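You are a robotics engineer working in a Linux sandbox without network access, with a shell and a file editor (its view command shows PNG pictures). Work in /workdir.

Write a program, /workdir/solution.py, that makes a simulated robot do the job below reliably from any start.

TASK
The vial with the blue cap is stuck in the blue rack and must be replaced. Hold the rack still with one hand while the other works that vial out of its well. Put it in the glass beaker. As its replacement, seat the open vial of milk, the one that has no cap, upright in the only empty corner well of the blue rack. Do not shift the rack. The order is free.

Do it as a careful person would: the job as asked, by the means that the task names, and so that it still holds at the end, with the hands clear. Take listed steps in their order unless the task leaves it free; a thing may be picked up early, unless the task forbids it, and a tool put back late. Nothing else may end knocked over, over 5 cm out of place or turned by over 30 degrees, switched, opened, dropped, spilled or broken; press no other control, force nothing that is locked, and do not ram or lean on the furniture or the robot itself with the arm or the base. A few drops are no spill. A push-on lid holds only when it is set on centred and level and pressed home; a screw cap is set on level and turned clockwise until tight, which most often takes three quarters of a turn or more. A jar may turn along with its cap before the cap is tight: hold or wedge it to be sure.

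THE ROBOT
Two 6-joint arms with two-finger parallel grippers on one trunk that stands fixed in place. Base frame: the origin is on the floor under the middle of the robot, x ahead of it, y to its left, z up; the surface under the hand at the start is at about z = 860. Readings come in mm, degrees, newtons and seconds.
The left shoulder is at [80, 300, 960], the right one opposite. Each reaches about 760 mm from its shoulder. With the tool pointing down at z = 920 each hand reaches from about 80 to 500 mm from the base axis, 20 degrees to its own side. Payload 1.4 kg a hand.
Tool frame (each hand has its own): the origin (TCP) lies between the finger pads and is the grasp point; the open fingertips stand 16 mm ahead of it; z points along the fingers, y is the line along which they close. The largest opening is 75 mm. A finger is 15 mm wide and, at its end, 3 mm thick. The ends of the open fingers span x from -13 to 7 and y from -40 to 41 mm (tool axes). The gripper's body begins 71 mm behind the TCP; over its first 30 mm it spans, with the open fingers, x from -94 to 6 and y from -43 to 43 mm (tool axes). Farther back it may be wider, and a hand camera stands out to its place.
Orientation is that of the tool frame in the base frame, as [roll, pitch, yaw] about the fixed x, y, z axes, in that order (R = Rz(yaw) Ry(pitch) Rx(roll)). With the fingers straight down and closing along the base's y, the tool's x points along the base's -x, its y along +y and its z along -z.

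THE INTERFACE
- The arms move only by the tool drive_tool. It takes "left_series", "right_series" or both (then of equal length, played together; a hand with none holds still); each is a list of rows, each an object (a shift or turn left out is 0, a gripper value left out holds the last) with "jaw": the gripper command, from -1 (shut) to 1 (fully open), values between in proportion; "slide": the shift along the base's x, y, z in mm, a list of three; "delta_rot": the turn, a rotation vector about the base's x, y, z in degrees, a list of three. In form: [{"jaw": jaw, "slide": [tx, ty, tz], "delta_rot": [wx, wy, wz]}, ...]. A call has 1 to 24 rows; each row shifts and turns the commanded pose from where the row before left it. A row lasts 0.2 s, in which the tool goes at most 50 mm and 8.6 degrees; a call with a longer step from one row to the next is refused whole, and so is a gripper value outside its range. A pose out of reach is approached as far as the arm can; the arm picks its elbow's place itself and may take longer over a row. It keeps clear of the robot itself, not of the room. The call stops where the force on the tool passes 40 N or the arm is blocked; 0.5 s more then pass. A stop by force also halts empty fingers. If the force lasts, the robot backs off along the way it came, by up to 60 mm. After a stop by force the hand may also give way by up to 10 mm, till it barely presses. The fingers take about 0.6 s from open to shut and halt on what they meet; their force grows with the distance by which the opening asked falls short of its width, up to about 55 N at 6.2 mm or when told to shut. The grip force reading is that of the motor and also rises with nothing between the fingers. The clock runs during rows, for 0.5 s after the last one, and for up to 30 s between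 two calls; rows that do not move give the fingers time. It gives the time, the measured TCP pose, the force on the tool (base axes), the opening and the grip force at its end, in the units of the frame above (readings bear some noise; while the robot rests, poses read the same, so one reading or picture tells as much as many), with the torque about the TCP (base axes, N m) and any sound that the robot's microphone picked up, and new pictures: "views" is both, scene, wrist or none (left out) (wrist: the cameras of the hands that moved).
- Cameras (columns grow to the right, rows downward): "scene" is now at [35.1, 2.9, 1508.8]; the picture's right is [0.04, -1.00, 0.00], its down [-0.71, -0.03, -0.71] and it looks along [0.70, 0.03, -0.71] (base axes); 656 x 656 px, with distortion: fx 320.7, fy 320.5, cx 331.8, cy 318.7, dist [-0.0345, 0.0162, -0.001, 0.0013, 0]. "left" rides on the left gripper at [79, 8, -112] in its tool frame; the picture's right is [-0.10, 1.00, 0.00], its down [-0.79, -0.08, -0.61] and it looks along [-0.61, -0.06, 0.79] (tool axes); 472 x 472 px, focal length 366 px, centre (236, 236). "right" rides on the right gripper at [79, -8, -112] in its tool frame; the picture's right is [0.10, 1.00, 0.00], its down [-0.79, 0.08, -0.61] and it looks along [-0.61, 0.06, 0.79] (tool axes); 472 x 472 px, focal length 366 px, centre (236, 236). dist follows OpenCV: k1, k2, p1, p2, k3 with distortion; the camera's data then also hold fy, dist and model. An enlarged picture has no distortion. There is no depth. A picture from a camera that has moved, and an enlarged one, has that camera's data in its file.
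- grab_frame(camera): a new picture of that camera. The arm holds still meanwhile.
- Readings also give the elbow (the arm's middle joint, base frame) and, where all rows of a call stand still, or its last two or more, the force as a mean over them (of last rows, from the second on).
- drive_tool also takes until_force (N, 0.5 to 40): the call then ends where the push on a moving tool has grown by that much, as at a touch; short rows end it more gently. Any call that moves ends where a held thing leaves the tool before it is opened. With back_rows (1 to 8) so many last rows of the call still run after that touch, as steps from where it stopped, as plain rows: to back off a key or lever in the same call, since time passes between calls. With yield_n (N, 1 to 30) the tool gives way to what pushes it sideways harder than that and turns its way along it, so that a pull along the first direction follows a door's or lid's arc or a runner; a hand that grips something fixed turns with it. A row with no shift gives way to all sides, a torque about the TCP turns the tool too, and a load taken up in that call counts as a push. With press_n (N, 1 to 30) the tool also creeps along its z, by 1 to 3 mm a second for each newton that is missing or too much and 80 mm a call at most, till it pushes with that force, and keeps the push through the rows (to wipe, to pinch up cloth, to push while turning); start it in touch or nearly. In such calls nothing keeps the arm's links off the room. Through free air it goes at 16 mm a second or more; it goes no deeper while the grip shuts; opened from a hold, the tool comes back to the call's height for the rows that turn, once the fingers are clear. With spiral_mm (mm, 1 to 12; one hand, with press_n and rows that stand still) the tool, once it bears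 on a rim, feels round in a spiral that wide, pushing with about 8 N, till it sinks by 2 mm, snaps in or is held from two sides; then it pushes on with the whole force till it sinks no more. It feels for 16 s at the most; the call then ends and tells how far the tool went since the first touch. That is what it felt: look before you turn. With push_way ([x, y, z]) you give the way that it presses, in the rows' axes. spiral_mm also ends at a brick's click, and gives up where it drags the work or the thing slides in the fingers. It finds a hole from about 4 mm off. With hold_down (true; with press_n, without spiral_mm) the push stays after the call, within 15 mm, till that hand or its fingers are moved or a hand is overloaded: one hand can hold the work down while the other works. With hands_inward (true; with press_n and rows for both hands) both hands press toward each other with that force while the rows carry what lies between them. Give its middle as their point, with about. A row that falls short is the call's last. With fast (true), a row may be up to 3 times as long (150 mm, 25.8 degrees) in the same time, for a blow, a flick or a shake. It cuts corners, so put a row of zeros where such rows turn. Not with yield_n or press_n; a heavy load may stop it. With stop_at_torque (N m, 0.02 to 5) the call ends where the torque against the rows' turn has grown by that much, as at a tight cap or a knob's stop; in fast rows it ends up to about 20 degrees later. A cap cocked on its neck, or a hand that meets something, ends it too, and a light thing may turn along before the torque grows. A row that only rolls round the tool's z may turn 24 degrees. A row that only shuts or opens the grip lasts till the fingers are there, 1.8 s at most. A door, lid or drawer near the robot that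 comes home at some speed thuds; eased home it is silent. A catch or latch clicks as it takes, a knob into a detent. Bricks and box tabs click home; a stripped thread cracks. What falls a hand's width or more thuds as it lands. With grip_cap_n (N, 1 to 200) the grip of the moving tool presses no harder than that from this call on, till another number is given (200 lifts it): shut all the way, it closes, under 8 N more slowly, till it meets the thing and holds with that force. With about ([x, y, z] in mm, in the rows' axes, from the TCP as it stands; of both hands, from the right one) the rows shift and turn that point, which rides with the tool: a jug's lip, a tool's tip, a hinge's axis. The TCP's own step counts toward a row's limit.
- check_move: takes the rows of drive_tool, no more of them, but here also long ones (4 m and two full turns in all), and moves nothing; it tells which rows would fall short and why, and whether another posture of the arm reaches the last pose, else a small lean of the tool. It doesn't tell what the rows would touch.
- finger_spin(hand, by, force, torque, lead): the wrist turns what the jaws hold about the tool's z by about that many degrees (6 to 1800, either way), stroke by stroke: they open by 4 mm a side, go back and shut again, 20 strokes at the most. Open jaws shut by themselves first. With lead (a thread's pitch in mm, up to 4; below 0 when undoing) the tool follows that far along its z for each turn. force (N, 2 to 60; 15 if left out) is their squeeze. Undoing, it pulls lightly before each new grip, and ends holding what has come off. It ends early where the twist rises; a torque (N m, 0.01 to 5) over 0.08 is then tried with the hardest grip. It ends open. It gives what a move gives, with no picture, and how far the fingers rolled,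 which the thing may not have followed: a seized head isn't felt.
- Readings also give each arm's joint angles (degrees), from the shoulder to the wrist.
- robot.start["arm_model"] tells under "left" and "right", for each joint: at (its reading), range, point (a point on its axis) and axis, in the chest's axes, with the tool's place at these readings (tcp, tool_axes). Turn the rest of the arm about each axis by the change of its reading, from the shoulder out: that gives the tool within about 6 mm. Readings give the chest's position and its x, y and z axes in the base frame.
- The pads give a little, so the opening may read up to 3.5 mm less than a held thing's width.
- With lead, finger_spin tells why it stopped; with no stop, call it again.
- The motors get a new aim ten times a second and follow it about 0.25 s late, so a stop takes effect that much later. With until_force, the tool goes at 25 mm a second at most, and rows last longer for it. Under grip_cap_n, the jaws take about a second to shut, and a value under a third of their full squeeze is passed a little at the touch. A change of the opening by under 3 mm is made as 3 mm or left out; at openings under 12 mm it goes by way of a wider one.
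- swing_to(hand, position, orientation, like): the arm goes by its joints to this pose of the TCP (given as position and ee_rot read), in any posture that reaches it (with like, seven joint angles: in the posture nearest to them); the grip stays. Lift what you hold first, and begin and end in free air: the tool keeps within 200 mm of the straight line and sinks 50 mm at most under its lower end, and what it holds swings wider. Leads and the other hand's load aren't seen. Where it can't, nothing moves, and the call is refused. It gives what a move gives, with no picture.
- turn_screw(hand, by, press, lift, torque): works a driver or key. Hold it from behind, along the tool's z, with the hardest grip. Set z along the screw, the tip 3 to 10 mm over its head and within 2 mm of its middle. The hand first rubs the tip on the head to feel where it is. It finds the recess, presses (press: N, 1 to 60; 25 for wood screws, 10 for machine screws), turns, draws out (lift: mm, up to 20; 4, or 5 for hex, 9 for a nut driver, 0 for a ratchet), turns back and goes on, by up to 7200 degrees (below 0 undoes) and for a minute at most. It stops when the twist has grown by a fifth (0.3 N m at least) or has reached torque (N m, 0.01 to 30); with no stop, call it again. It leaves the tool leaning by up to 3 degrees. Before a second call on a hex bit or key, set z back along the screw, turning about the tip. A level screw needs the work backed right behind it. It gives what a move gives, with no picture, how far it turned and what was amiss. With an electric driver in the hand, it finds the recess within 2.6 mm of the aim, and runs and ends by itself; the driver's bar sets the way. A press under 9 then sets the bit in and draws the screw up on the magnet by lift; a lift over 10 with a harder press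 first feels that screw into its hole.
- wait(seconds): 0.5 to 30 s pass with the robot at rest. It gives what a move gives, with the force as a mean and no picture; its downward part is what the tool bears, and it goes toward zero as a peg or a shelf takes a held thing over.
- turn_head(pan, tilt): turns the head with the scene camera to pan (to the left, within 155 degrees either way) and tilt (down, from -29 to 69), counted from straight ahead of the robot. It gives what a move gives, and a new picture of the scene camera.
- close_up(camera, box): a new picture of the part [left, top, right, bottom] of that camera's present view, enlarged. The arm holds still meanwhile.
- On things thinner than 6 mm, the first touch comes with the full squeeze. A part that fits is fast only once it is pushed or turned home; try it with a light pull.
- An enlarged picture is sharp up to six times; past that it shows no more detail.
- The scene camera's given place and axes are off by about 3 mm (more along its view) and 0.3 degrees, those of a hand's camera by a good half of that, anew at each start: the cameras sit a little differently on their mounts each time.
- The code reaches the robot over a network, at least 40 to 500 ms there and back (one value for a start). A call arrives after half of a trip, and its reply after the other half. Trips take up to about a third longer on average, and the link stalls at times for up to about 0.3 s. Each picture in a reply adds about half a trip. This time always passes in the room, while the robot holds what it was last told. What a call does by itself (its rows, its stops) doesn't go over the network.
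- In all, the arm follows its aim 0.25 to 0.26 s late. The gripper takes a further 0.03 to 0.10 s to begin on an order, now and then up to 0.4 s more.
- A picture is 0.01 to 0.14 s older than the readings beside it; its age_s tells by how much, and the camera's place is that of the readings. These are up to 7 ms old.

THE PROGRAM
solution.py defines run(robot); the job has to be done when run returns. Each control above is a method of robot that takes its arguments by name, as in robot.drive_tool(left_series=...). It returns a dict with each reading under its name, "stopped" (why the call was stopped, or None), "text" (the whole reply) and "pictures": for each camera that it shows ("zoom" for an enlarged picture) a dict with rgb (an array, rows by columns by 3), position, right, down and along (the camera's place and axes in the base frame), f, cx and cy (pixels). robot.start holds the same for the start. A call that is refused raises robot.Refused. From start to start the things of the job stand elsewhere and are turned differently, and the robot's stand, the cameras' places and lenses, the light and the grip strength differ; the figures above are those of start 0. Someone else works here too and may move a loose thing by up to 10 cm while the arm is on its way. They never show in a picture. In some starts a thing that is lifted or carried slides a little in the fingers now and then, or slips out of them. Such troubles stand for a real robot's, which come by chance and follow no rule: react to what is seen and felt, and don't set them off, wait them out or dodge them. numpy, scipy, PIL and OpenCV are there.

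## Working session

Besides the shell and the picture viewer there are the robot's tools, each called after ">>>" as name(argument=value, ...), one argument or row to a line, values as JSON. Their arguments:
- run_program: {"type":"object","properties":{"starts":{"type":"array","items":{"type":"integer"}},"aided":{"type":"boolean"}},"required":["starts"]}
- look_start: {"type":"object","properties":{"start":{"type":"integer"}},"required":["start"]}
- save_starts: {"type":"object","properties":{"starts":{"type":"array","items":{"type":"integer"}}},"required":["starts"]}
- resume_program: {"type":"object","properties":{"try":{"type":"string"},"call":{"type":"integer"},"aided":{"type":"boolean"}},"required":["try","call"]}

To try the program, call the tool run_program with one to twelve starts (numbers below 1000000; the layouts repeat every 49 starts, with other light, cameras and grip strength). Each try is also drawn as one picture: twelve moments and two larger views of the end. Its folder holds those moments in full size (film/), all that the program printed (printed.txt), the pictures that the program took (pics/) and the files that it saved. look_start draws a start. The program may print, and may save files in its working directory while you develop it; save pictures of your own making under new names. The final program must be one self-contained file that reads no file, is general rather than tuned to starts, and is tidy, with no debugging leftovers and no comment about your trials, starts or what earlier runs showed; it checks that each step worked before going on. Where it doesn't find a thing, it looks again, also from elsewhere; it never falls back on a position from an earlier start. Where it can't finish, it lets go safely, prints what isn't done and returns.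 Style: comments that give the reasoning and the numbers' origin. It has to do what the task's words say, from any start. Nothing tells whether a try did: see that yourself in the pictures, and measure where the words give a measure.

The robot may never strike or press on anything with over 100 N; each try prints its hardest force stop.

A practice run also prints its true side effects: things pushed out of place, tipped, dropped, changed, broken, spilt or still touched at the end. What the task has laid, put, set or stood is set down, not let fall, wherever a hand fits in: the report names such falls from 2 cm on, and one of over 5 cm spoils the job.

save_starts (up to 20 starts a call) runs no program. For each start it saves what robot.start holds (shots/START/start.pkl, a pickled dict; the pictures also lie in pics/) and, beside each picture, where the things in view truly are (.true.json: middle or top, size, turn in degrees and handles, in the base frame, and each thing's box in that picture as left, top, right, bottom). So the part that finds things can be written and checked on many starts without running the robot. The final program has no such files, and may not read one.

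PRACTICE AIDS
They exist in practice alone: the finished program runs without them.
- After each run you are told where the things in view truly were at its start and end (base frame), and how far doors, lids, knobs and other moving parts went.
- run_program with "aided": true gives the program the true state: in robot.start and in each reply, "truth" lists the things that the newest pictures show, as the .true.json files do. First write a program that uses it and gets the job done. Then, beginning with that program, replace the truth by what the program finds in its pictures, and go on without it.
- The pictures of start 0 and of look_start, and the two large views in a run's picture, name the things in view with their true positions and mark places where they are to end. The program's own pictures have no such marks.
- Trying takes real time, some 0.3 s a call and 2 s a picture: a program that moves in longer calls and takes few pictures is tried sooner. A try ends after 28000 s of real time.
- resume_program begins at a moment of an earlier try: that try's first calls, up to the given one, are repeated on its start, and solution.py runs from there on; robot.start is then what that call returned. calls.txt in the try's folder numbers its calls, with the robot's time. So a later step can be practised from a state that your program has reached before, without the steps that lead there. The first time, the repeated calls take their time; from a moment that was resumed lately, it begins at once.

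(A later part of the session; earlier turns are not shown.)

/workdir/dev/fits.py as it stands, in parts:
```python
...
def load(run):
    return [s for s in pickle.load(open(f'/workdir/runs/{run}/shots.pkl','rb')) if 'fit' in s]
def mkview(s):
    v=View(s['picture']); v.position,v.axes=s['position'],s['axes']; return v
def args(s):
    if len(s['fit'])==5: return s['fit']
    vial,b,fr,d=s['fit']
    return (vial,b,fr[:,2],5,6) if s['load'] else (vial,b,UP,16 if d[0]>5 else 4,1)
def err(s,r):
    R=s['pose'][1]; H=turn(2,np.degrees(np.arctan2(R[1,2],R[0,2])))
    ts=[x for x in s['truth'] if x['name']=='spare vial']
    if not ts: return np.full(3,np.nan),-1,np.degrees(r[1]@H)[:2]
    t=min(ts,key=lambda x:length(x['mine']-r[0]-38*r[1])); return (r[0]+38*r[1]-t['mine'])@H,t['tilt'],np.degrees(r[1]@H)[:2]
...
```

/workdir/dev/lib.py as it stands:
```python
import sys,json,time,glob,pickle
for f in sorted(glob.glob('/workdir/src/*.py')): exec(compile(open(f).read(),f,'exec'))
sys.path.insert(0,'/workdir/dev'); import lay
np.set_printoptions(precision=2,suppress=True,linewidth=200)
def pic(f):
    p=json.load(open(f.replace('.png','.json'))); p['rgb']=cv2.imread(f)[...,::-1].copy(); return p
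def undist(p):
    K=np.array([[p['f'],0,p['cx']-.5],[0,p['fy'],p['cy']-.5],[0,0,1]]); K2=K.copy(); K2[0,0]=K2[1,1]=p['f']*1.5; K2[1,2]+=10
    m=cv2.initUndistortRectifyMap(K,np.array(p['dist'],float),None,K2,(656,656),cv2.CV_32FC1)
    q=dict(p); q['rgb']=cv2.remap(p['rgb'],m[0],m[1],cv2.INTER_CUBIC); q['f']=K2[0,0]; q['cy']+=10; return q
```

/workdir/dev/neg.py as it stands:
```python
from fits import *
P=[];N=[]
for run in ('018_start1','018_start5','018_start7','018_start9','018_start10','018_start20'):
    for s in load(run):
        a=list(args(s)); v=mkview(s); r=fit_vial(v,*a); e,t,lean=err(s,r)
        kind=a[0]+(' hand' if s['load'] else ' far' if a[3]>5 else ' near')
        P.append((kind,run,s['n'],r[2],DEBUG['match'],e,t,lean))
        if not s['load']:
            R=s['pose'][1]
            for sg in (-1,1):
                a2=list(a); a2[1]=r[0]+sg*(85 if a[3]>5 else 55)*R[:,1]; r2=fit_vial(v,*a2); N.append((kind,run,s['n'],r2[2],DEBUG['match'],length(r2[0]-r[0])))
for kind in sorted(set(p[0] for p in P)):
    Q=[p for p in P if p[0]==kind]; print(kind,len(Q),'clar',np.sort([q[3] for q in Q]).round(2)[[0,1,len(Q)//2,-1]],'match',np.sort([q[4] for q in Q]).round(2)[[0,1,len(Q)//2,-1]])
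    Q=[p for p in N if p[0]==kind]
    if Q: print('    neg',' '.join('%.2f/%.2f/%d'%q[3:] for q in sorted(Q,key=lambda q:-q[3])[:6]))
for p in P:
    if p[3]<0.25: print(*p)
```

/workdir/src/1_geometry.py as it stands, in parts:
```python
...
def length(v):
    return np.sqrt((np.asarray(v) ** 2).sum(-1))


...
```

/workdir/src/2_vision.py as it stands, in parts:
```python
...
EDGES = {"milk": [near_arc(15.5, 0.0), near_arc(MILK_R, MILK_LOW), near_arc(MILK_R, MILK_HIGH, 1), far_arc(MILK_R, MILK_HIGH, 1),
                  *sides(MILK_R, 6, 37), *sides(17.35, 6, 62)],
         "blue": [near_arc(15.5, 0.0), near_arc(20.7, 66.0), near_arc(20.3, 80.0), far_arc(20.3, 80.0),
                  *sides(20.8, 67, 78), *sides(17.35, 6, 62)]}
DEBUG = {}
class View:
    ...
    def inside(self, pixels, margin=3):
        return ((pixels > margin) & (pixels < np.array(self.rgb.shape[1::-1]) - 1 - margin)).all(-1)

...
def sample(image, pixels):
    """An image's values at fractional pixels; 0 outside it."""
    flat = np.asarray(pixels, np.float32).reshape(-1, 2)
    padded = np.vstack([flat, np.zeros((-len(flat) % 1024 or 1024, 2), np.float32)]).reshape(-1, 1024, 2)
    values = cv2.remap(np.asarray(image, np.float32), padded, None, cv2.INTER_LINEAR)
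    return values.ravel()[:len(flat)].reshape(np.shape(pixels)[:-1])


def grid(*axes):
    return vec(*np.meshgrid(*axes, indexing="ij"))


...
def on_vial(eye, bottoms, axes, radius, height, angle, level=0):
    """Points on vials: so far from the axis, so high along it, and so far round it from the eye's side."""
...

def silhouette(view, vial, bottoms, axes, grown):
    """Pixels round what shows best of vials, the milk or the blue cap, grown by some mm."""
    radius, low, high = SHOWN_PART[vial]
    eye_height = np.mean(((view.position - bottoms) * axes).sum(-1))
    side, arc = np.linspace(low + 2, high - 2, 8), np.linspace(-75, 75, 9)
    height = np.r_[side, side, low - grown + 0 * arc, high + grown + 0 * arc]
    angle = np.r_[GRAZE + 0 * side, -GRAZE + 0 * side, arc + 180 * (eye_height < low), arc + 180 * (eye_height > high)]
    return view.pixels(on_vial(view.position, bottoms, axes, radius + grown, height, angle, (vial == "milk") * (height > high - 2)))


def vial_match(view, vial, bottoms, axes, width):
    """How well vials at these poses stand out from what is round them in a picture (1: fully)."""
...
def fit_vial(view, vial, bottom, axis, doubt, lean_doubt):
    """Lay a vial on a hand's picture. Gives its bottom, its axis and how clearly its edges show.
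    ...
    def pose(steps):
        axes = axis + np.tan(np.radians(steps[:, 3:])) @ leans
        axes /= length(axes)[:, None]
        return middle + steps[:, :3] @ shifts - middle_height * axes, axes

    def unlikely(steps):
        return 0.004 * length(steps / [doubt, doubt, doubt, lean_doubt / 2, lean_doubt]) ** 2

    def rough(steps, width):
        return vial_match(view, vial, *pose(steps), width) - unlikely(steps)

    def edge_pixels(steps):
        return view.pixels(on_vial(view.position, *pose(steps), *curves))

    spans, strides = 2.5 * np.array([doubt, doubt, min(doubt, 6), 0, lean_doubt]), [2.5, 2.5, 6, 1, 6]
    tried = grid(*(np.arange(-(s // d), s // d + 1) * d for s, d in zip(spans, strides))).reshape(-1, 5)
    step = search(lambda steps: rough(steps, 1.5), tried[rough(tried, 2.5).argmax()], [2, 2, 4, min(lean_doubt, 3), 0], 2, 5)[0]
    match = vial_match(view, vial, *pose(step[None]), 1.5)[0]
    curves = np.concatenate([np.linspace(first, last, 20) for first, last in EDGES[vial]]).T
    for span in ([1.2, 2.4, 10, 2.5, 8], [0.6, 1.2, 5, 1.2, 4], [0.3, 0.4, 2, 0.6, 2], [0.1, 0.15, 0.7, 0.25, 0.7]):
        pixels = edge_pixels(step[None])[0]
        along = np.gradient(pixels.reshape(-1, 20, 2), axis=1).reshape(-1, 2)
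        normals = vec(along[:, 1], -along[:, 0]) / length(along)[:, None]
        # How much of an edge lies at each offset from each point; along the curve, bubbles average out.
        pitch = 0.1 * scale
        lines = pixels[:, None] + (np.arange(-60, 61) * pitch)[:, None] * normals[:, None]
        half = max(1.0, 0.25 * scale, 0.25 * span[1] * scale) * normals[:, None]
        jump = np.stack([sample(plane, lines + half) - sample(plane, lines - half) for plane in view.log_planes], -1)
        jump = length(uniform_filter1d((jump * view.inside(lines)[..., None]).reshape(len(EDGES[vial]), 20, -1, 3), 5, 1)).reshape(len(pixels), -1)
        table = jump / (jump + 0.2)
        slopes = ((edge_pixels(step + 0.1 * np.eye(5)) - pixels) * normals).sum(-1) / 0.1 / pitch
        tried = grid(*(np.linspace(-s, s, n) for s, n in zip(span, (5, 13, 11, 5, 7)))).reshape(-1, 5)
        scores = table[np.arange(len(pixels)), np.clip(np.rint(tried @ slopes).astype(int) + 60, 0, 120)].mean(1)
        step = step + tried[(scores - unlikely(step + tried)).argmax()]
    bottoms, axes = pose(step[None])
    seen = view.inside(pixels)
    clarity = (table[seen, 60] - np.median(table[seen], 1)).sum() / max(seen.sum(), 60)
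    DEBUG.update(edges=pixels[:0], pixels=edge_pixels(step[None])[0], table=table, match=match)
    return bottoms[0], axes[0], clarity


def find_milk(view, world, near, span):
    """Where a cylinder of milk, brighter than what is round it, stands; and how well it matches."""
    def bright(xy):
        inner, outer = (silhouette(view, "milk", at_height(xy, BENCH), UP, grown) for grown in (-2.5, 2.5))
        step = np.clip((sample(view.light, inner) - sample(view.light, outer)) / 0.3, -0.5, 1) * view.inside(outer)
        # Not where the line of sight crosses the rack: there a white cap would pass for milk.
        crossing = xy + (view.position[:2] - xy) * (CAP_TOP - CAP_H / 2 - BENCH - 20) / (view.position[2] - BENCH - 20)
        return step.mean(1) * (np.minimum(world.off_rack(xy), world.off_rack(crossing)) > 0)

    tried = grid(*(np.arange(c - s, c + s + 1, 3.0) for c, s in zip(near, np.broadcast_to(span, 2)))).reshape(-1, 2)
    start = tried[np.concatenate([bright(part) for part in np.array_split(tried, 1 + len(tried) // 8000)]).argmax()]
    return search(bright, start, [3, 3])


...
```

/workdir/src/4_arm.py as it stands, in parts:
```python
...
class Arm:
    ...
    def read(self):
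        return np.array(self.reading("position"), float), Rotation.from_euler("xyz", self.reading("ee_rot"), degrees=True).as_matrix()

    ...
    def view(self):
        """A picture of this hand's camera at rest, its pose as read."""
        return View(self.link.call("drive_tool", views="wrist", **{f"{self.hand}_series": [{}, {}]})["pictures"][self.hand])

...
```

View /workdir/dev/a.png

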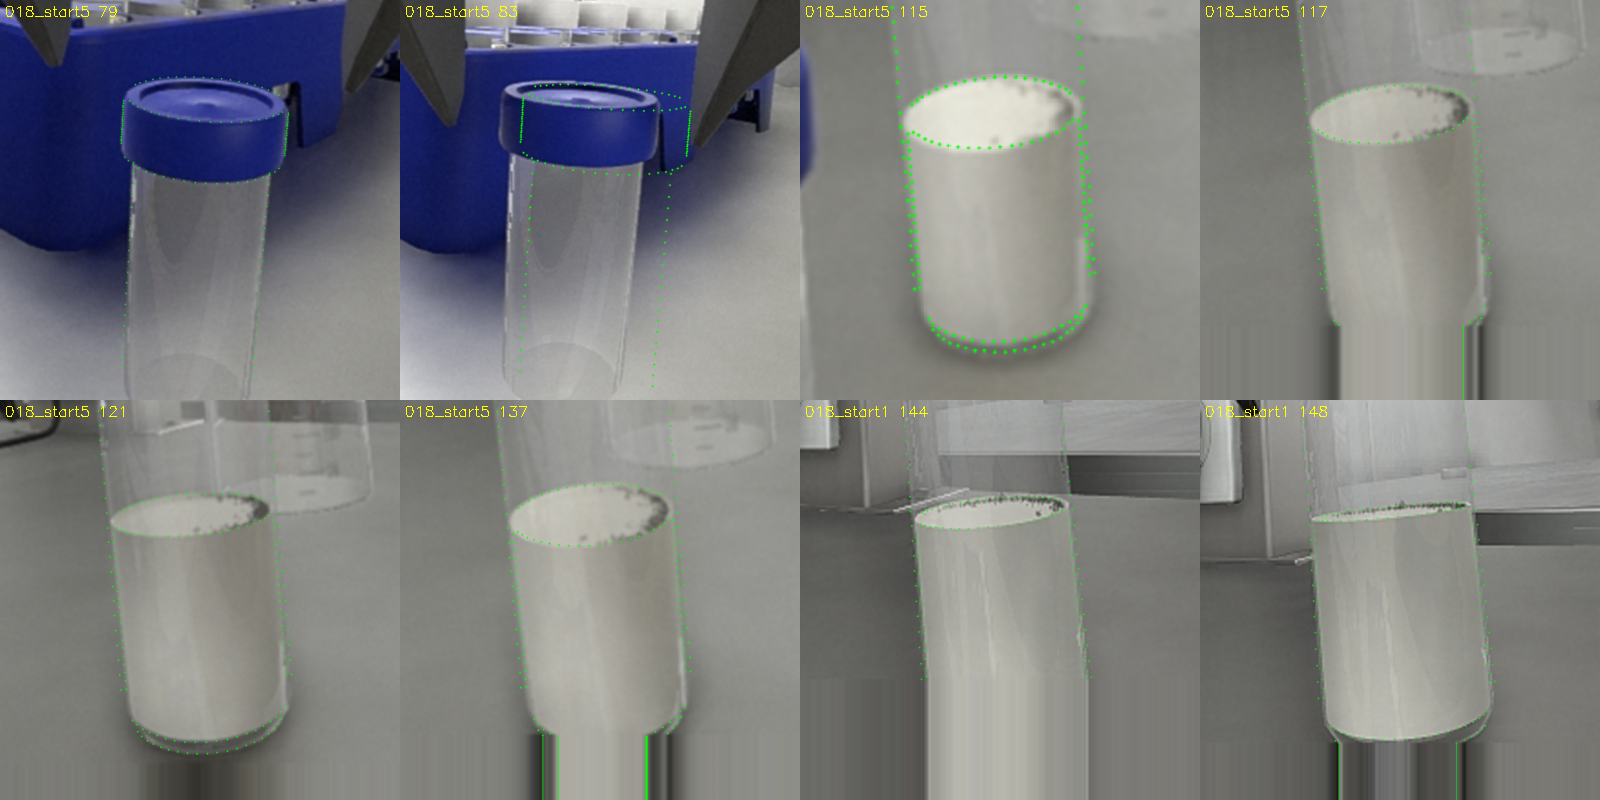

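```bash
cd /workdir; python3 - <<'EOF'
import re
s=open('src/2_vision.py').read()
a=s.index("    def edge_pixels(steps):"); b=s.index("def find_milk(")
new='''    def edge_pixels(steps):
        return view.pixels(on_vial(view.position, *pose(steps), *edge_points(vial)))

    def refine(step):
        for span in ([2.4, 2.4, 10, 4, 8], [1.2, 2.4, 8, 2, 6], [0.6, 1.2, 5, 1.2, 4], [0.3, 0.4, 2, 0.6, 2], [0.1, 0.15, 0.7, 0.25, 0.7]):
            pixels = edge_pixels(step[None])[0]
            along = np.gradient(pixels.reshape(-1, 20, 2), axis=1).reshape(-1, 2)
            normals = vec(along[:, 1], -along[:, 0]) / length(along)[:, None]
            # How much of an edge lies at each offset from each point; along the curve, bubbles average out.
            pitch = 0.1 * scale
            lines = pixels[:, None] + (np.arange(-60, 61) * pitch)[:, None] * normals[:, None]
            half = max(1.0, 0.25 * scale, 0.15 * (span[0] + span[1]) * scale) * normals[:, None]
            jump = np.stack([sample(plane, lines + half) - sample(plane, lines - half) for plane in view.log_planes], -1)
            jump = uniform_filter1d((jump * view.inside(lines)[..., None]).reshape(-1, 20, 121, 3), 5, 1)
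            jump = length(jump).reshape(-1, 121)
            table = jump / (jump + 0.2)
            slopes = ((edge_pixels(step + 0.1 * np.eye(5)) - pixels) * normals).sum(-1) / 0.1 / pitch
            tried = grid(*(np.linspace(-s, s, n) for s, n in zip(span, (5, 11, 9, 5, 5)))).reshape(-1, 5)
            scores = table[np.arange(len(pixels)), np.clip(np.rint(tried @ slopes).astype(int) + 60, 0, 120)].mean(1)
            step = step + tried[(scores - unlikely(step + tried)).argmax()]
        seen = view.inside(pixels)
        return step, (table[seen, 60] - np.median(table[seen], 1)).sum() / max(seen.sum(), 60)

    spans, strides = 2.5 * np.array([doubt, doubt, min(doubt, 6), 0, lean_doubt]), [2.5, 2.5, 6, 1, 6]
    tried = grid(*(np.arange(-(s // d), s // d + 1) * d for s, d in zip(spans, strides))).reshape(-1, 5)
    scores, starts = vial_match(view, vial, *pose(tried), 2.5) - unlikely(tried), []
    for _ in range(3):      # against the rack, the best outline of a blue cap is not always the true one
        starts.append(tried[scores.argmax()])
        scores[length(tried[:, :2] - starts[-1][:2]) < 5.1] = -np.inf
    step, clarity = max(map(refine, starts), key=lambda fit: fit[1] - unlikely(fit[0]))
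    bottoms, axes = pose(step[None])
    DEBUG.update(edges=np.zeros((0, 2)), pixels=edge_pixels(step[None])[0], match=vial_match(view, vial, bottoms, axes, 1.5)[0])
    return bottoms[0], axes[0], clarity


'''
s=s[:a]+new+s[b:]
s=s.replace('''    def rough(steps, width):
        return vial_match(view, vial, *pose(steps), width) - unlikely(steps)

''','')
s=s.replace('''def silhouette(view''','''def edge_points(vial):
    """Twenty points on each of a vial's edges, as on_vial takes them."""
    return np.concatenate([np.linspace(first, last, 20) for first, last in EDGES[vial]]).T


def silhouette(view''')
open('src/2_vision.py','w').write(s)
EOF
cd dev; cat > allfit.py <<'EOF'
from fits import *
for run in sys.argv[1:]:
    for s in load(run):
        a=list(args(s)); t0=time.time(); r=fit_vial(mkview(s),*a); e,t,lean=err(s,r); print(run[4:],s['n'],a[0],'H' if s['load'] else a[3],'%.2f %.2f'%(r[2],DEBUG['match']),e.round(1),'t%d'%t,lean.round(1),'%.1fs'%(time.time()-t0))
EOF
python3 allfit.py 018_start5 018_start7 018_start9 | cut -c1-90
```

```text
start5 46 blue H 0.57 0.78 [-4.2  1.5  1.4] t1 [ 2.2 -0. ] 0.4s
start5 70 blue 16 0.35 0.83 [ 4.5  2.  -2.4] t0 [-0.   0.5] 0.4s
start5 76 blue 16 0.35 0.84 [ 2.   1.5 -0.9] t0 [-0.4  0.3] 0.4s
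start5 79 blue 4 0.46 0.67 [ 2.   2.2 -1. ] t0 [-0.   0.3] 0.3s
start5 83 blue 4 0.14 0.48 [-4.4 -4.3 -1. ] t0 [0.6 0.2] 0.3s
start5 91 blue 16 0.35 0.80 [ 4.3  1.9 -2.3] t0 [-0.   0.6] 0.4s
start5 97 blue 16 0.35 0.80 [ 3.9  1.8 -2.1] t0 [-0.   0.5] 0.4s
start5 103 blue 16 0.35 0.77 [ 3.9  2.2 -2.5] t0 [-0.   0.6] 0.4s
start5 109 blue 16 0.35 0.81 [ 3.7  2.1 -2.4] t0 [-0.   0.5] 0.5s
start5 115 milk 16 0.26 0.59 [-1.3 -1.2  0.8] t0 [0.  0.2] 0.5s
start5 117 milk 4 0.27 0.38 [-0.9 -2.1  1.6] t0 [0.  0.4] 0.4s
start5 121 milk 4 0.33 0.55 [-2.4 -2.5  2.1] t0 [0.  0.5] 0.5s
start5 126 milk H 0.34 0.45 [-2.7 -1.5  2.8] t2 [-1.  -0.1] 0.5s
start5 134 milk 16 0.25 0.57 [-2.8 -1.   1.5] t0 [-0.3  0.3] 0.6s
start5 137 milk 4 0.28 0.36 [ 0.9 -1.8  0.9] t0 [-0.6  0. ] 0.6s
start5 141 milk 4 0.29 0.53 [-3.1 -2.5  2.5] t0 [-0.3  0.6] 0.5s
start5 145 milk H 0.32 0.41 [-1.7 -1.9  2.5] t1 [2.5 1.1] 0.6s
start5 149 milk H 0.54 0.83 [-2.3  1.8  1.2] t8 [6.5 1.3] 0.7s
start5 154 milk H 0.55 0.80 [-0.9  1.3 -0.2] t1 [-0.1  0.3] 0.7s
start5 158 milk H 0.56 0.84 [-0.4  0.9  0.5] t1 [ 0.6 -0. ] 0.6s
start5 169 milk H 0.44 0.53 [-3.2  1.4  0.1] t1 [1.9 0.7] 0.6s
start7 46 blue H 0.52 0.84 [ 7.4  5.7 -1.8] t1 [-2.9 -0.4] 0.6s
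start7 67 milk 16 0.32 0.62 [ 4.8  0.3 -0.7] t0 [-0.   0.2] 0.6s
start7 69 milk 4 0.39 0.49 [ 2.4  2.8 -0.9] t0 [-0.4  0.2] 0.5s
start7 73 milk 4 0.40 0.64 [ 1.6  3.3 -0.3] t0 [-0.4  0.2] 0.6s
start7 76 milk H 0.35 0.38 [0.7 3.5 0.2] t2 [-0.1 -0.3] 0.6s
start7 80 milk H 0.52 0.90 [-0.9  0.7 -0. ] t4 [ 3.2 -0.6] 0.6s
start7 85 milk H 0.50 0.92 [-1.2  0.4 -0.3] t1 [-0.9 -0.7] 0.5s
start7 89 milk H 0.52 0.95 [-0.5  1.  -0.4] t1 [-0.4 -1. ] 0.7s
start7 100 milk H 0.52 0.95 [-0.1  1.2 -0.5] t1 [ 0.4 -0.1] 0.7s
start7 113 milk H 0.44 0.81 [-0.9  0.3 -0.9] t15 [13.5  0.9] 0.7s
start7 117 milk H 0.46 0.86 [ 0.1  1.1 -1.6] t9 [9.9 0.8] 0.6s
start7 121 milk H 0.49 0.91 [-0.6  0.6 -1.4] t7 [6.8 0.2] 0.6s
start7 131 milk H 0.41 0.63 [-1.8  0.2 -0.4] t10 [10.8  1.2] 0.5s
start9 47 blue H 0.54 0.90 [4.4 5.8 6. ] t0 [ 0.3 -0.7] 0.4s
start9 69 milk 16 0.38 0.79 [ 5.5 -5.4 -7.2] t0 [-0.4  0.3] 0.4s
start9 71 milk 4 0.43 0.67 [ 4.2 -5.4 -5.1] t0 [-0.   0.5] 0.4s
start9 75 milk 4 0.37 0.70 [ 3.3 -4.  -4.6] t0 [0.3 0.3] 0.3s
start9 79 milk H 0.37 0.61 [ 6.4 -3.7 -5.9] t2 [4.1 0.8] 0.4s
start9 83 milk H 0.49 0.90 [ 0.7 -0.8 -1.6] t4 [ 2.6 -0.2] 0.4s
start9 88 milk H 0.50 0.82 [-0.4 -1.  -1.1] t1 [-1.2 -0.5] 0.4s
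start9 91 milk H 0.54 0.88 [-0.  -1.1 -1.2] t1 [-0.4 -0.5] 0.4s
start9 102 milk H 0.55 0.88 [ 0.6 -0.5 -0.8] t2 [-2.8 -0.6] 0.4s
start9 116 milk H 0.46 0.82 [ 0.2 -1.1 -1. ] t18 [14.4 -0.3] 0.3s
start9 121 milk H 0.47 0.84 [-0.4 -0.7 -1.3] t2 [-1.9  0.3] 0.3s
start9 125 milk H 0.51 0.84 [-0.3  0.  -0.7] t1 [0.1 0.1] 0.4s
start9 135 milk H 0.32 0.75 [-1.4 -0.6  6.7] t0 [-4.1 -0.2] 0.4s
```

```bash
cd /workdir; python3 - <<'EOF'
s=open('src/2_vision.py').read()
a=s.index("    def edge_pixels(steps):"); b=s.index("def find_milk(")
new='''    def edge_pixels(steps):
        return view.pixels(on_vial(view.position, *pose(steps), *edge_points(vial)))

    def normals_at(pixels):
        along = np.gradient(pixels.reshape(-1, 20, 2), axis=1).reshape(-1, 2)
        return vec(along[:, 1], -along[:, 0]) / length(along)[:, None]

    def edginess(pixels, normals, width):
        """How much of an edge crosses each pixel (0 to 1); along a curve, bubbles average out."""
        half = max(1.0, width * scale) * normals
        jump = np.stack([sample(plane, pixels + half) - sample(plane, pixels - half) for plane in view.log_planes], -1)
        jump = uniform_filter1d((jump * view.inside(pixels)[..., None]).reshape(len(pixels), -1, 20, 3), 5, 2)
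        return (length(jump) / (length(jump) + 0.2)).reshape(len(pixels), -1)

    def refine(step):
        for span in ([1.5, 2.4, 10, 4, 8], [0.8, 1.6, 6, 2, 5], [0.3, 0.4, 2, 0.6, 2], [0.1, 0.15, 0.7, 0.25, 0.7]):
            pixels = edge_pixels(step[None])[0]
            normals, pitch = normals_at(pixels), 0.1 * scale
            table = edginess(pixels + (np.arange(-60, 61) * pitch)[:, None, None] * normals, normals, max(0.25, 0.25 * span[1]))
            slopes = ((edge_pixels(step + 0.1 * np.eye(5)) - pixels) * normals).sum(-1) / 0.1 / pitch
            tried = grid(*(np.linspace(-s, s, n) for s, n in zip(span, (5, 13, 11, 5, 7)))).reshape(-1, 5)
            scores = table[np.clip(np.rint(tried @ slopes).astype(int) + 60, 0, 120), np.arange(len(pixels))].mean(1)
            step = step + tried[(scores - unlikely(step + tried)).argmax()]
        seen = view.inside(pixels)
        return step, (table[60] - np.median(table, 0))[seen].sum() / max(seen.sum(), 60)

    # Colour and outline narrow the search down; against the rack, only edges tell where a blue cap is.
    spans, strides = 2.5 * np.array([doubt, doubt, min(doubt, 6), 0, lean_doubt]), [2.5, 2.5, 6, 1, 6]
    tried = grid(*(np.arange(-(s // d), s // d + 1) * d for s, d in zip(spans, strides))).reshape(-1, 5)
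    tried = tried[np.argsort(unlikely(tried) - vial_match(view, vial, *pose(tried), 2.5))[:400]]
    pixels, starts = edge_pixels(tried), []
    scores = edginess(pixels, normals_at(pixels[0]), 1.5).mean(1) - unlikely(tried)
    for _ in range(3):
        starts.append(tried[scores.argmax()])
        scores[length(tried[:, :2] - starts[-1][:2]) < 4] = -np.inf
    step, clarity = max(map(refine, starts), key=lambda fit: fit[1] - unlikely(fit[0]))
    bottoms, axes = pose(step[None])
    DEBUG.update(edges=np.zeros((0, 2)), pixels=edge_pixels(step[None])[0], match=vial_match(view, vial, bottoms, axes, 1.5)[0])
    return bottoms[0], axes[0], clarity


'''
s=s[:a]+new+s[b:]
open('src/2_vision.py','w').write(s)
EOF
cd dev; python3 allfit.py 018_start5 018_start9 018_start10 | awk '$4!="H" || $1=="start9"' | cut -c1-90 | grep -v "start5 \(9\|10\)"; python3 neg.py | head -12
```

```text
start5 70 blue 16 0.35 0.84 [ 3.9  1.9 -2.1] t0 [-0.   0.4] 0.9s
start5 76 blue 16 0.36 0.84 [ 1.4  1.5 -0.5] t0 [-0.4  0.3] 0.9s
start5 79 blue 4 0.46 0.70 [ 2.   2.3 -0.9] t0 [-0.2  0.3] 0.9s
start5 83 blue 4 0.47 0.39 [ 2.5  2.4 -1.3] t0 [-0.4  0.3] 0.8s
start5 115 milk 16 0.25 0.59 [-1.6 -1.3  0.9] t0 [0.  0.1] 0.9s
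start5 117 milk 4 0.27 0.38 [-1.2 -2.1  1.6] t0 [-0.2  0.3] 0.8s
start5 121 milk 4 0.32 0.55 [-2.1 -2.5  2. ] t0 [0.  0.3] 0.7s
start5 134 milk 16 0.24 0.57 [-2.3 -1.   1.3] t0 [-0.2  0.1] 0.7s
start5 137 milk 4 0.28 0.36 [ 1.6 -1.8  0.6] t0 [-0.7  0.3] 0.5s
start5 141 milk 4 0.29 0.53 [-3.1 -2.6  2.5] t0 [-0.2  0.6] 0.5s
start9 47 blue H 0.55 0.89 [4.6 5.9 6.1] t0 [ 0.1 -0.7] 0.5s
start9 69 milk 16 0.38 0.79 [ 5.6 -5.4 -7.2] t0 [-0.2  0.3] 0.5s
start9 71 milk 4 0.43 0.66 [ 4.3 -5.4 -5.1] t0 [-0.   0.6] 0.5s
start9 75 milk 4 0.37 0.70 [ 3.3 -4.  -4.6] t0 [0.2 0.6] 0.5s
start9 79 milk H 0.37 0.59 [ 3.4 -4.2 -4.6] t2 [0.6 0.1] 0.6s
start9 83 milk H 0.48 0.91 [ 0.2 -0.8 -1.3] t4 [ 1.9 -0.3] 0.5s
start9 88 milk H 0.50 0.81 [-0.3 -0.9 -1.1] t1 [-0.9 -0.5] 0.5s
start9 91 milk H 0.54 0.89 [ 0.2 -1.2 -1.4] t1 [-0.5 -0.4] 0.5s
start9 102 milk H 0.54 0.89 [ 0.7 -0.5 -0.8] t2 [-2.4 -0.6] 0.5s
start9 116 milk H 0.47 0.83 [-0.3 -1.  -0.7] t18 [13.2  0.2] 0.5s
start9 121 milk H 0.48 0.84 [-0.2 -0.6 -1.4] t2 [-1.3  0.2] 0.5s
start9 125 milk H 0.52 0.84 [-0.1 -0.  -0.8] t1 [-0.4  0.1] 0.7s
start9 135 milk H 0.39 0.48 [ 0.1 -0.5 -0.8] t0 [-3.9  0. ] 0.7s
start10 217 milk 16 0.42 0.82 [-12.2 -18.1 -30.1] t0 [-0.2  0.1] 0.5s
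start10 219 milk 4 0.29 0.53 [  5.5 -11.4   1.7] t0 [-0.7  0. ] 0.5s
start10 228 milk 16 0.41 0.81 [-12.  -17.9 -30.2] t0 [-0.2  0.1] 0.5s
start10 230 milk 4 0.33 0.53 [  8.9 -12.6   0. ] t0 [0. 0.] 0.5s
start10 239 milk 16 0.41 0.81 [-12. -18. -30.] t0 [-0.2  0.1] 0.5s
start10 245 milk 16 0.41 0.81 [-10.7 -18.1 -30.7] t0 [0. 0.] 0.5s
start10 247 milk 4 0.31 0.54 [  2.9 -11.8   2.2] t0 [0. 0.] 0.5s
start10 256 milk 16 0.41 0.81 [-10.8 -18.  -30.6] t0 [0. 0.] 0.5s
start10 264 milk 16 0.42 0.82 [-11.  -18.2 -30.5] t0 [0. 0.] 0.5s
start10 267 milk 4 0.31 0.52 [  6.7 -10.4   1.1] t0 [0. 0.] 0.5s
start10 276 milk 16 0.42 0.81 [-10.9 -18.  -30.8] t0 [-0.2  0. ] 0.5s
start10 278 milk 4 0.33 0.50 [  6.3 -10.7   1.1] t0 [0. 0.] 0.5s
start10 284 milk 4 0.25 0.51 [ -1.8 -11.6   4.2] t0 [0. 0.] 0.5s
blue far 10 clar [0.34 0.34 0.35 0.36] match [0.8  0.81 0.83 0.85]
    neg 0.16/0.60/103 0.16/0.52/106 0.16/0.61/103 0.15/0.60/101 0.15/0.52/102 0.14/0.53/95
blue hand 5 clar [0.52 0.53 0.55 0.58] match [0.79 0.85 0.89 0.96]
blue near 2 clar [0.46 0.47 0.47 0.47] match [0.39 0.7  0.7  0.7 ]
    neg 0.13/0.03/57 0.12/0.34/59 0.12/0.19/62 0.11/0.00/54
milk far 13 clar [0.24 0.25 0.41 0.42] match [0.57 0.59 0.81 0.82]
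    neg 0.14/0.37/128 0.14/0.36/84 0.12/0.35/130 0.11/0.35/88 0.11/0.11/105 0.11/0.34/84
milk hand 34 clar [0.32 0.33 0.48 0.56] match [0.38 0.43 0.83 0.95]
milk near 18 clar [0.25 0.27 0.33 0.45] match [0.36 0.38 0.53 0.76]
    neg 0.19/0.27/65 0.18/0.05/63 0.17/0.13/65 0.16/0.38/65 0.14/0.23/64 0.14/0.15/47
milk far 018_start5 134 0.24335038661956787 0.5717272 [-2.29 -1.03  1.27] 0 [-0.23  0.13]
milk near 018_start10 284 0.24764127731323243 0.5085708 [ -1.78 -11.63   4.16] 0 [0. 0.]
```

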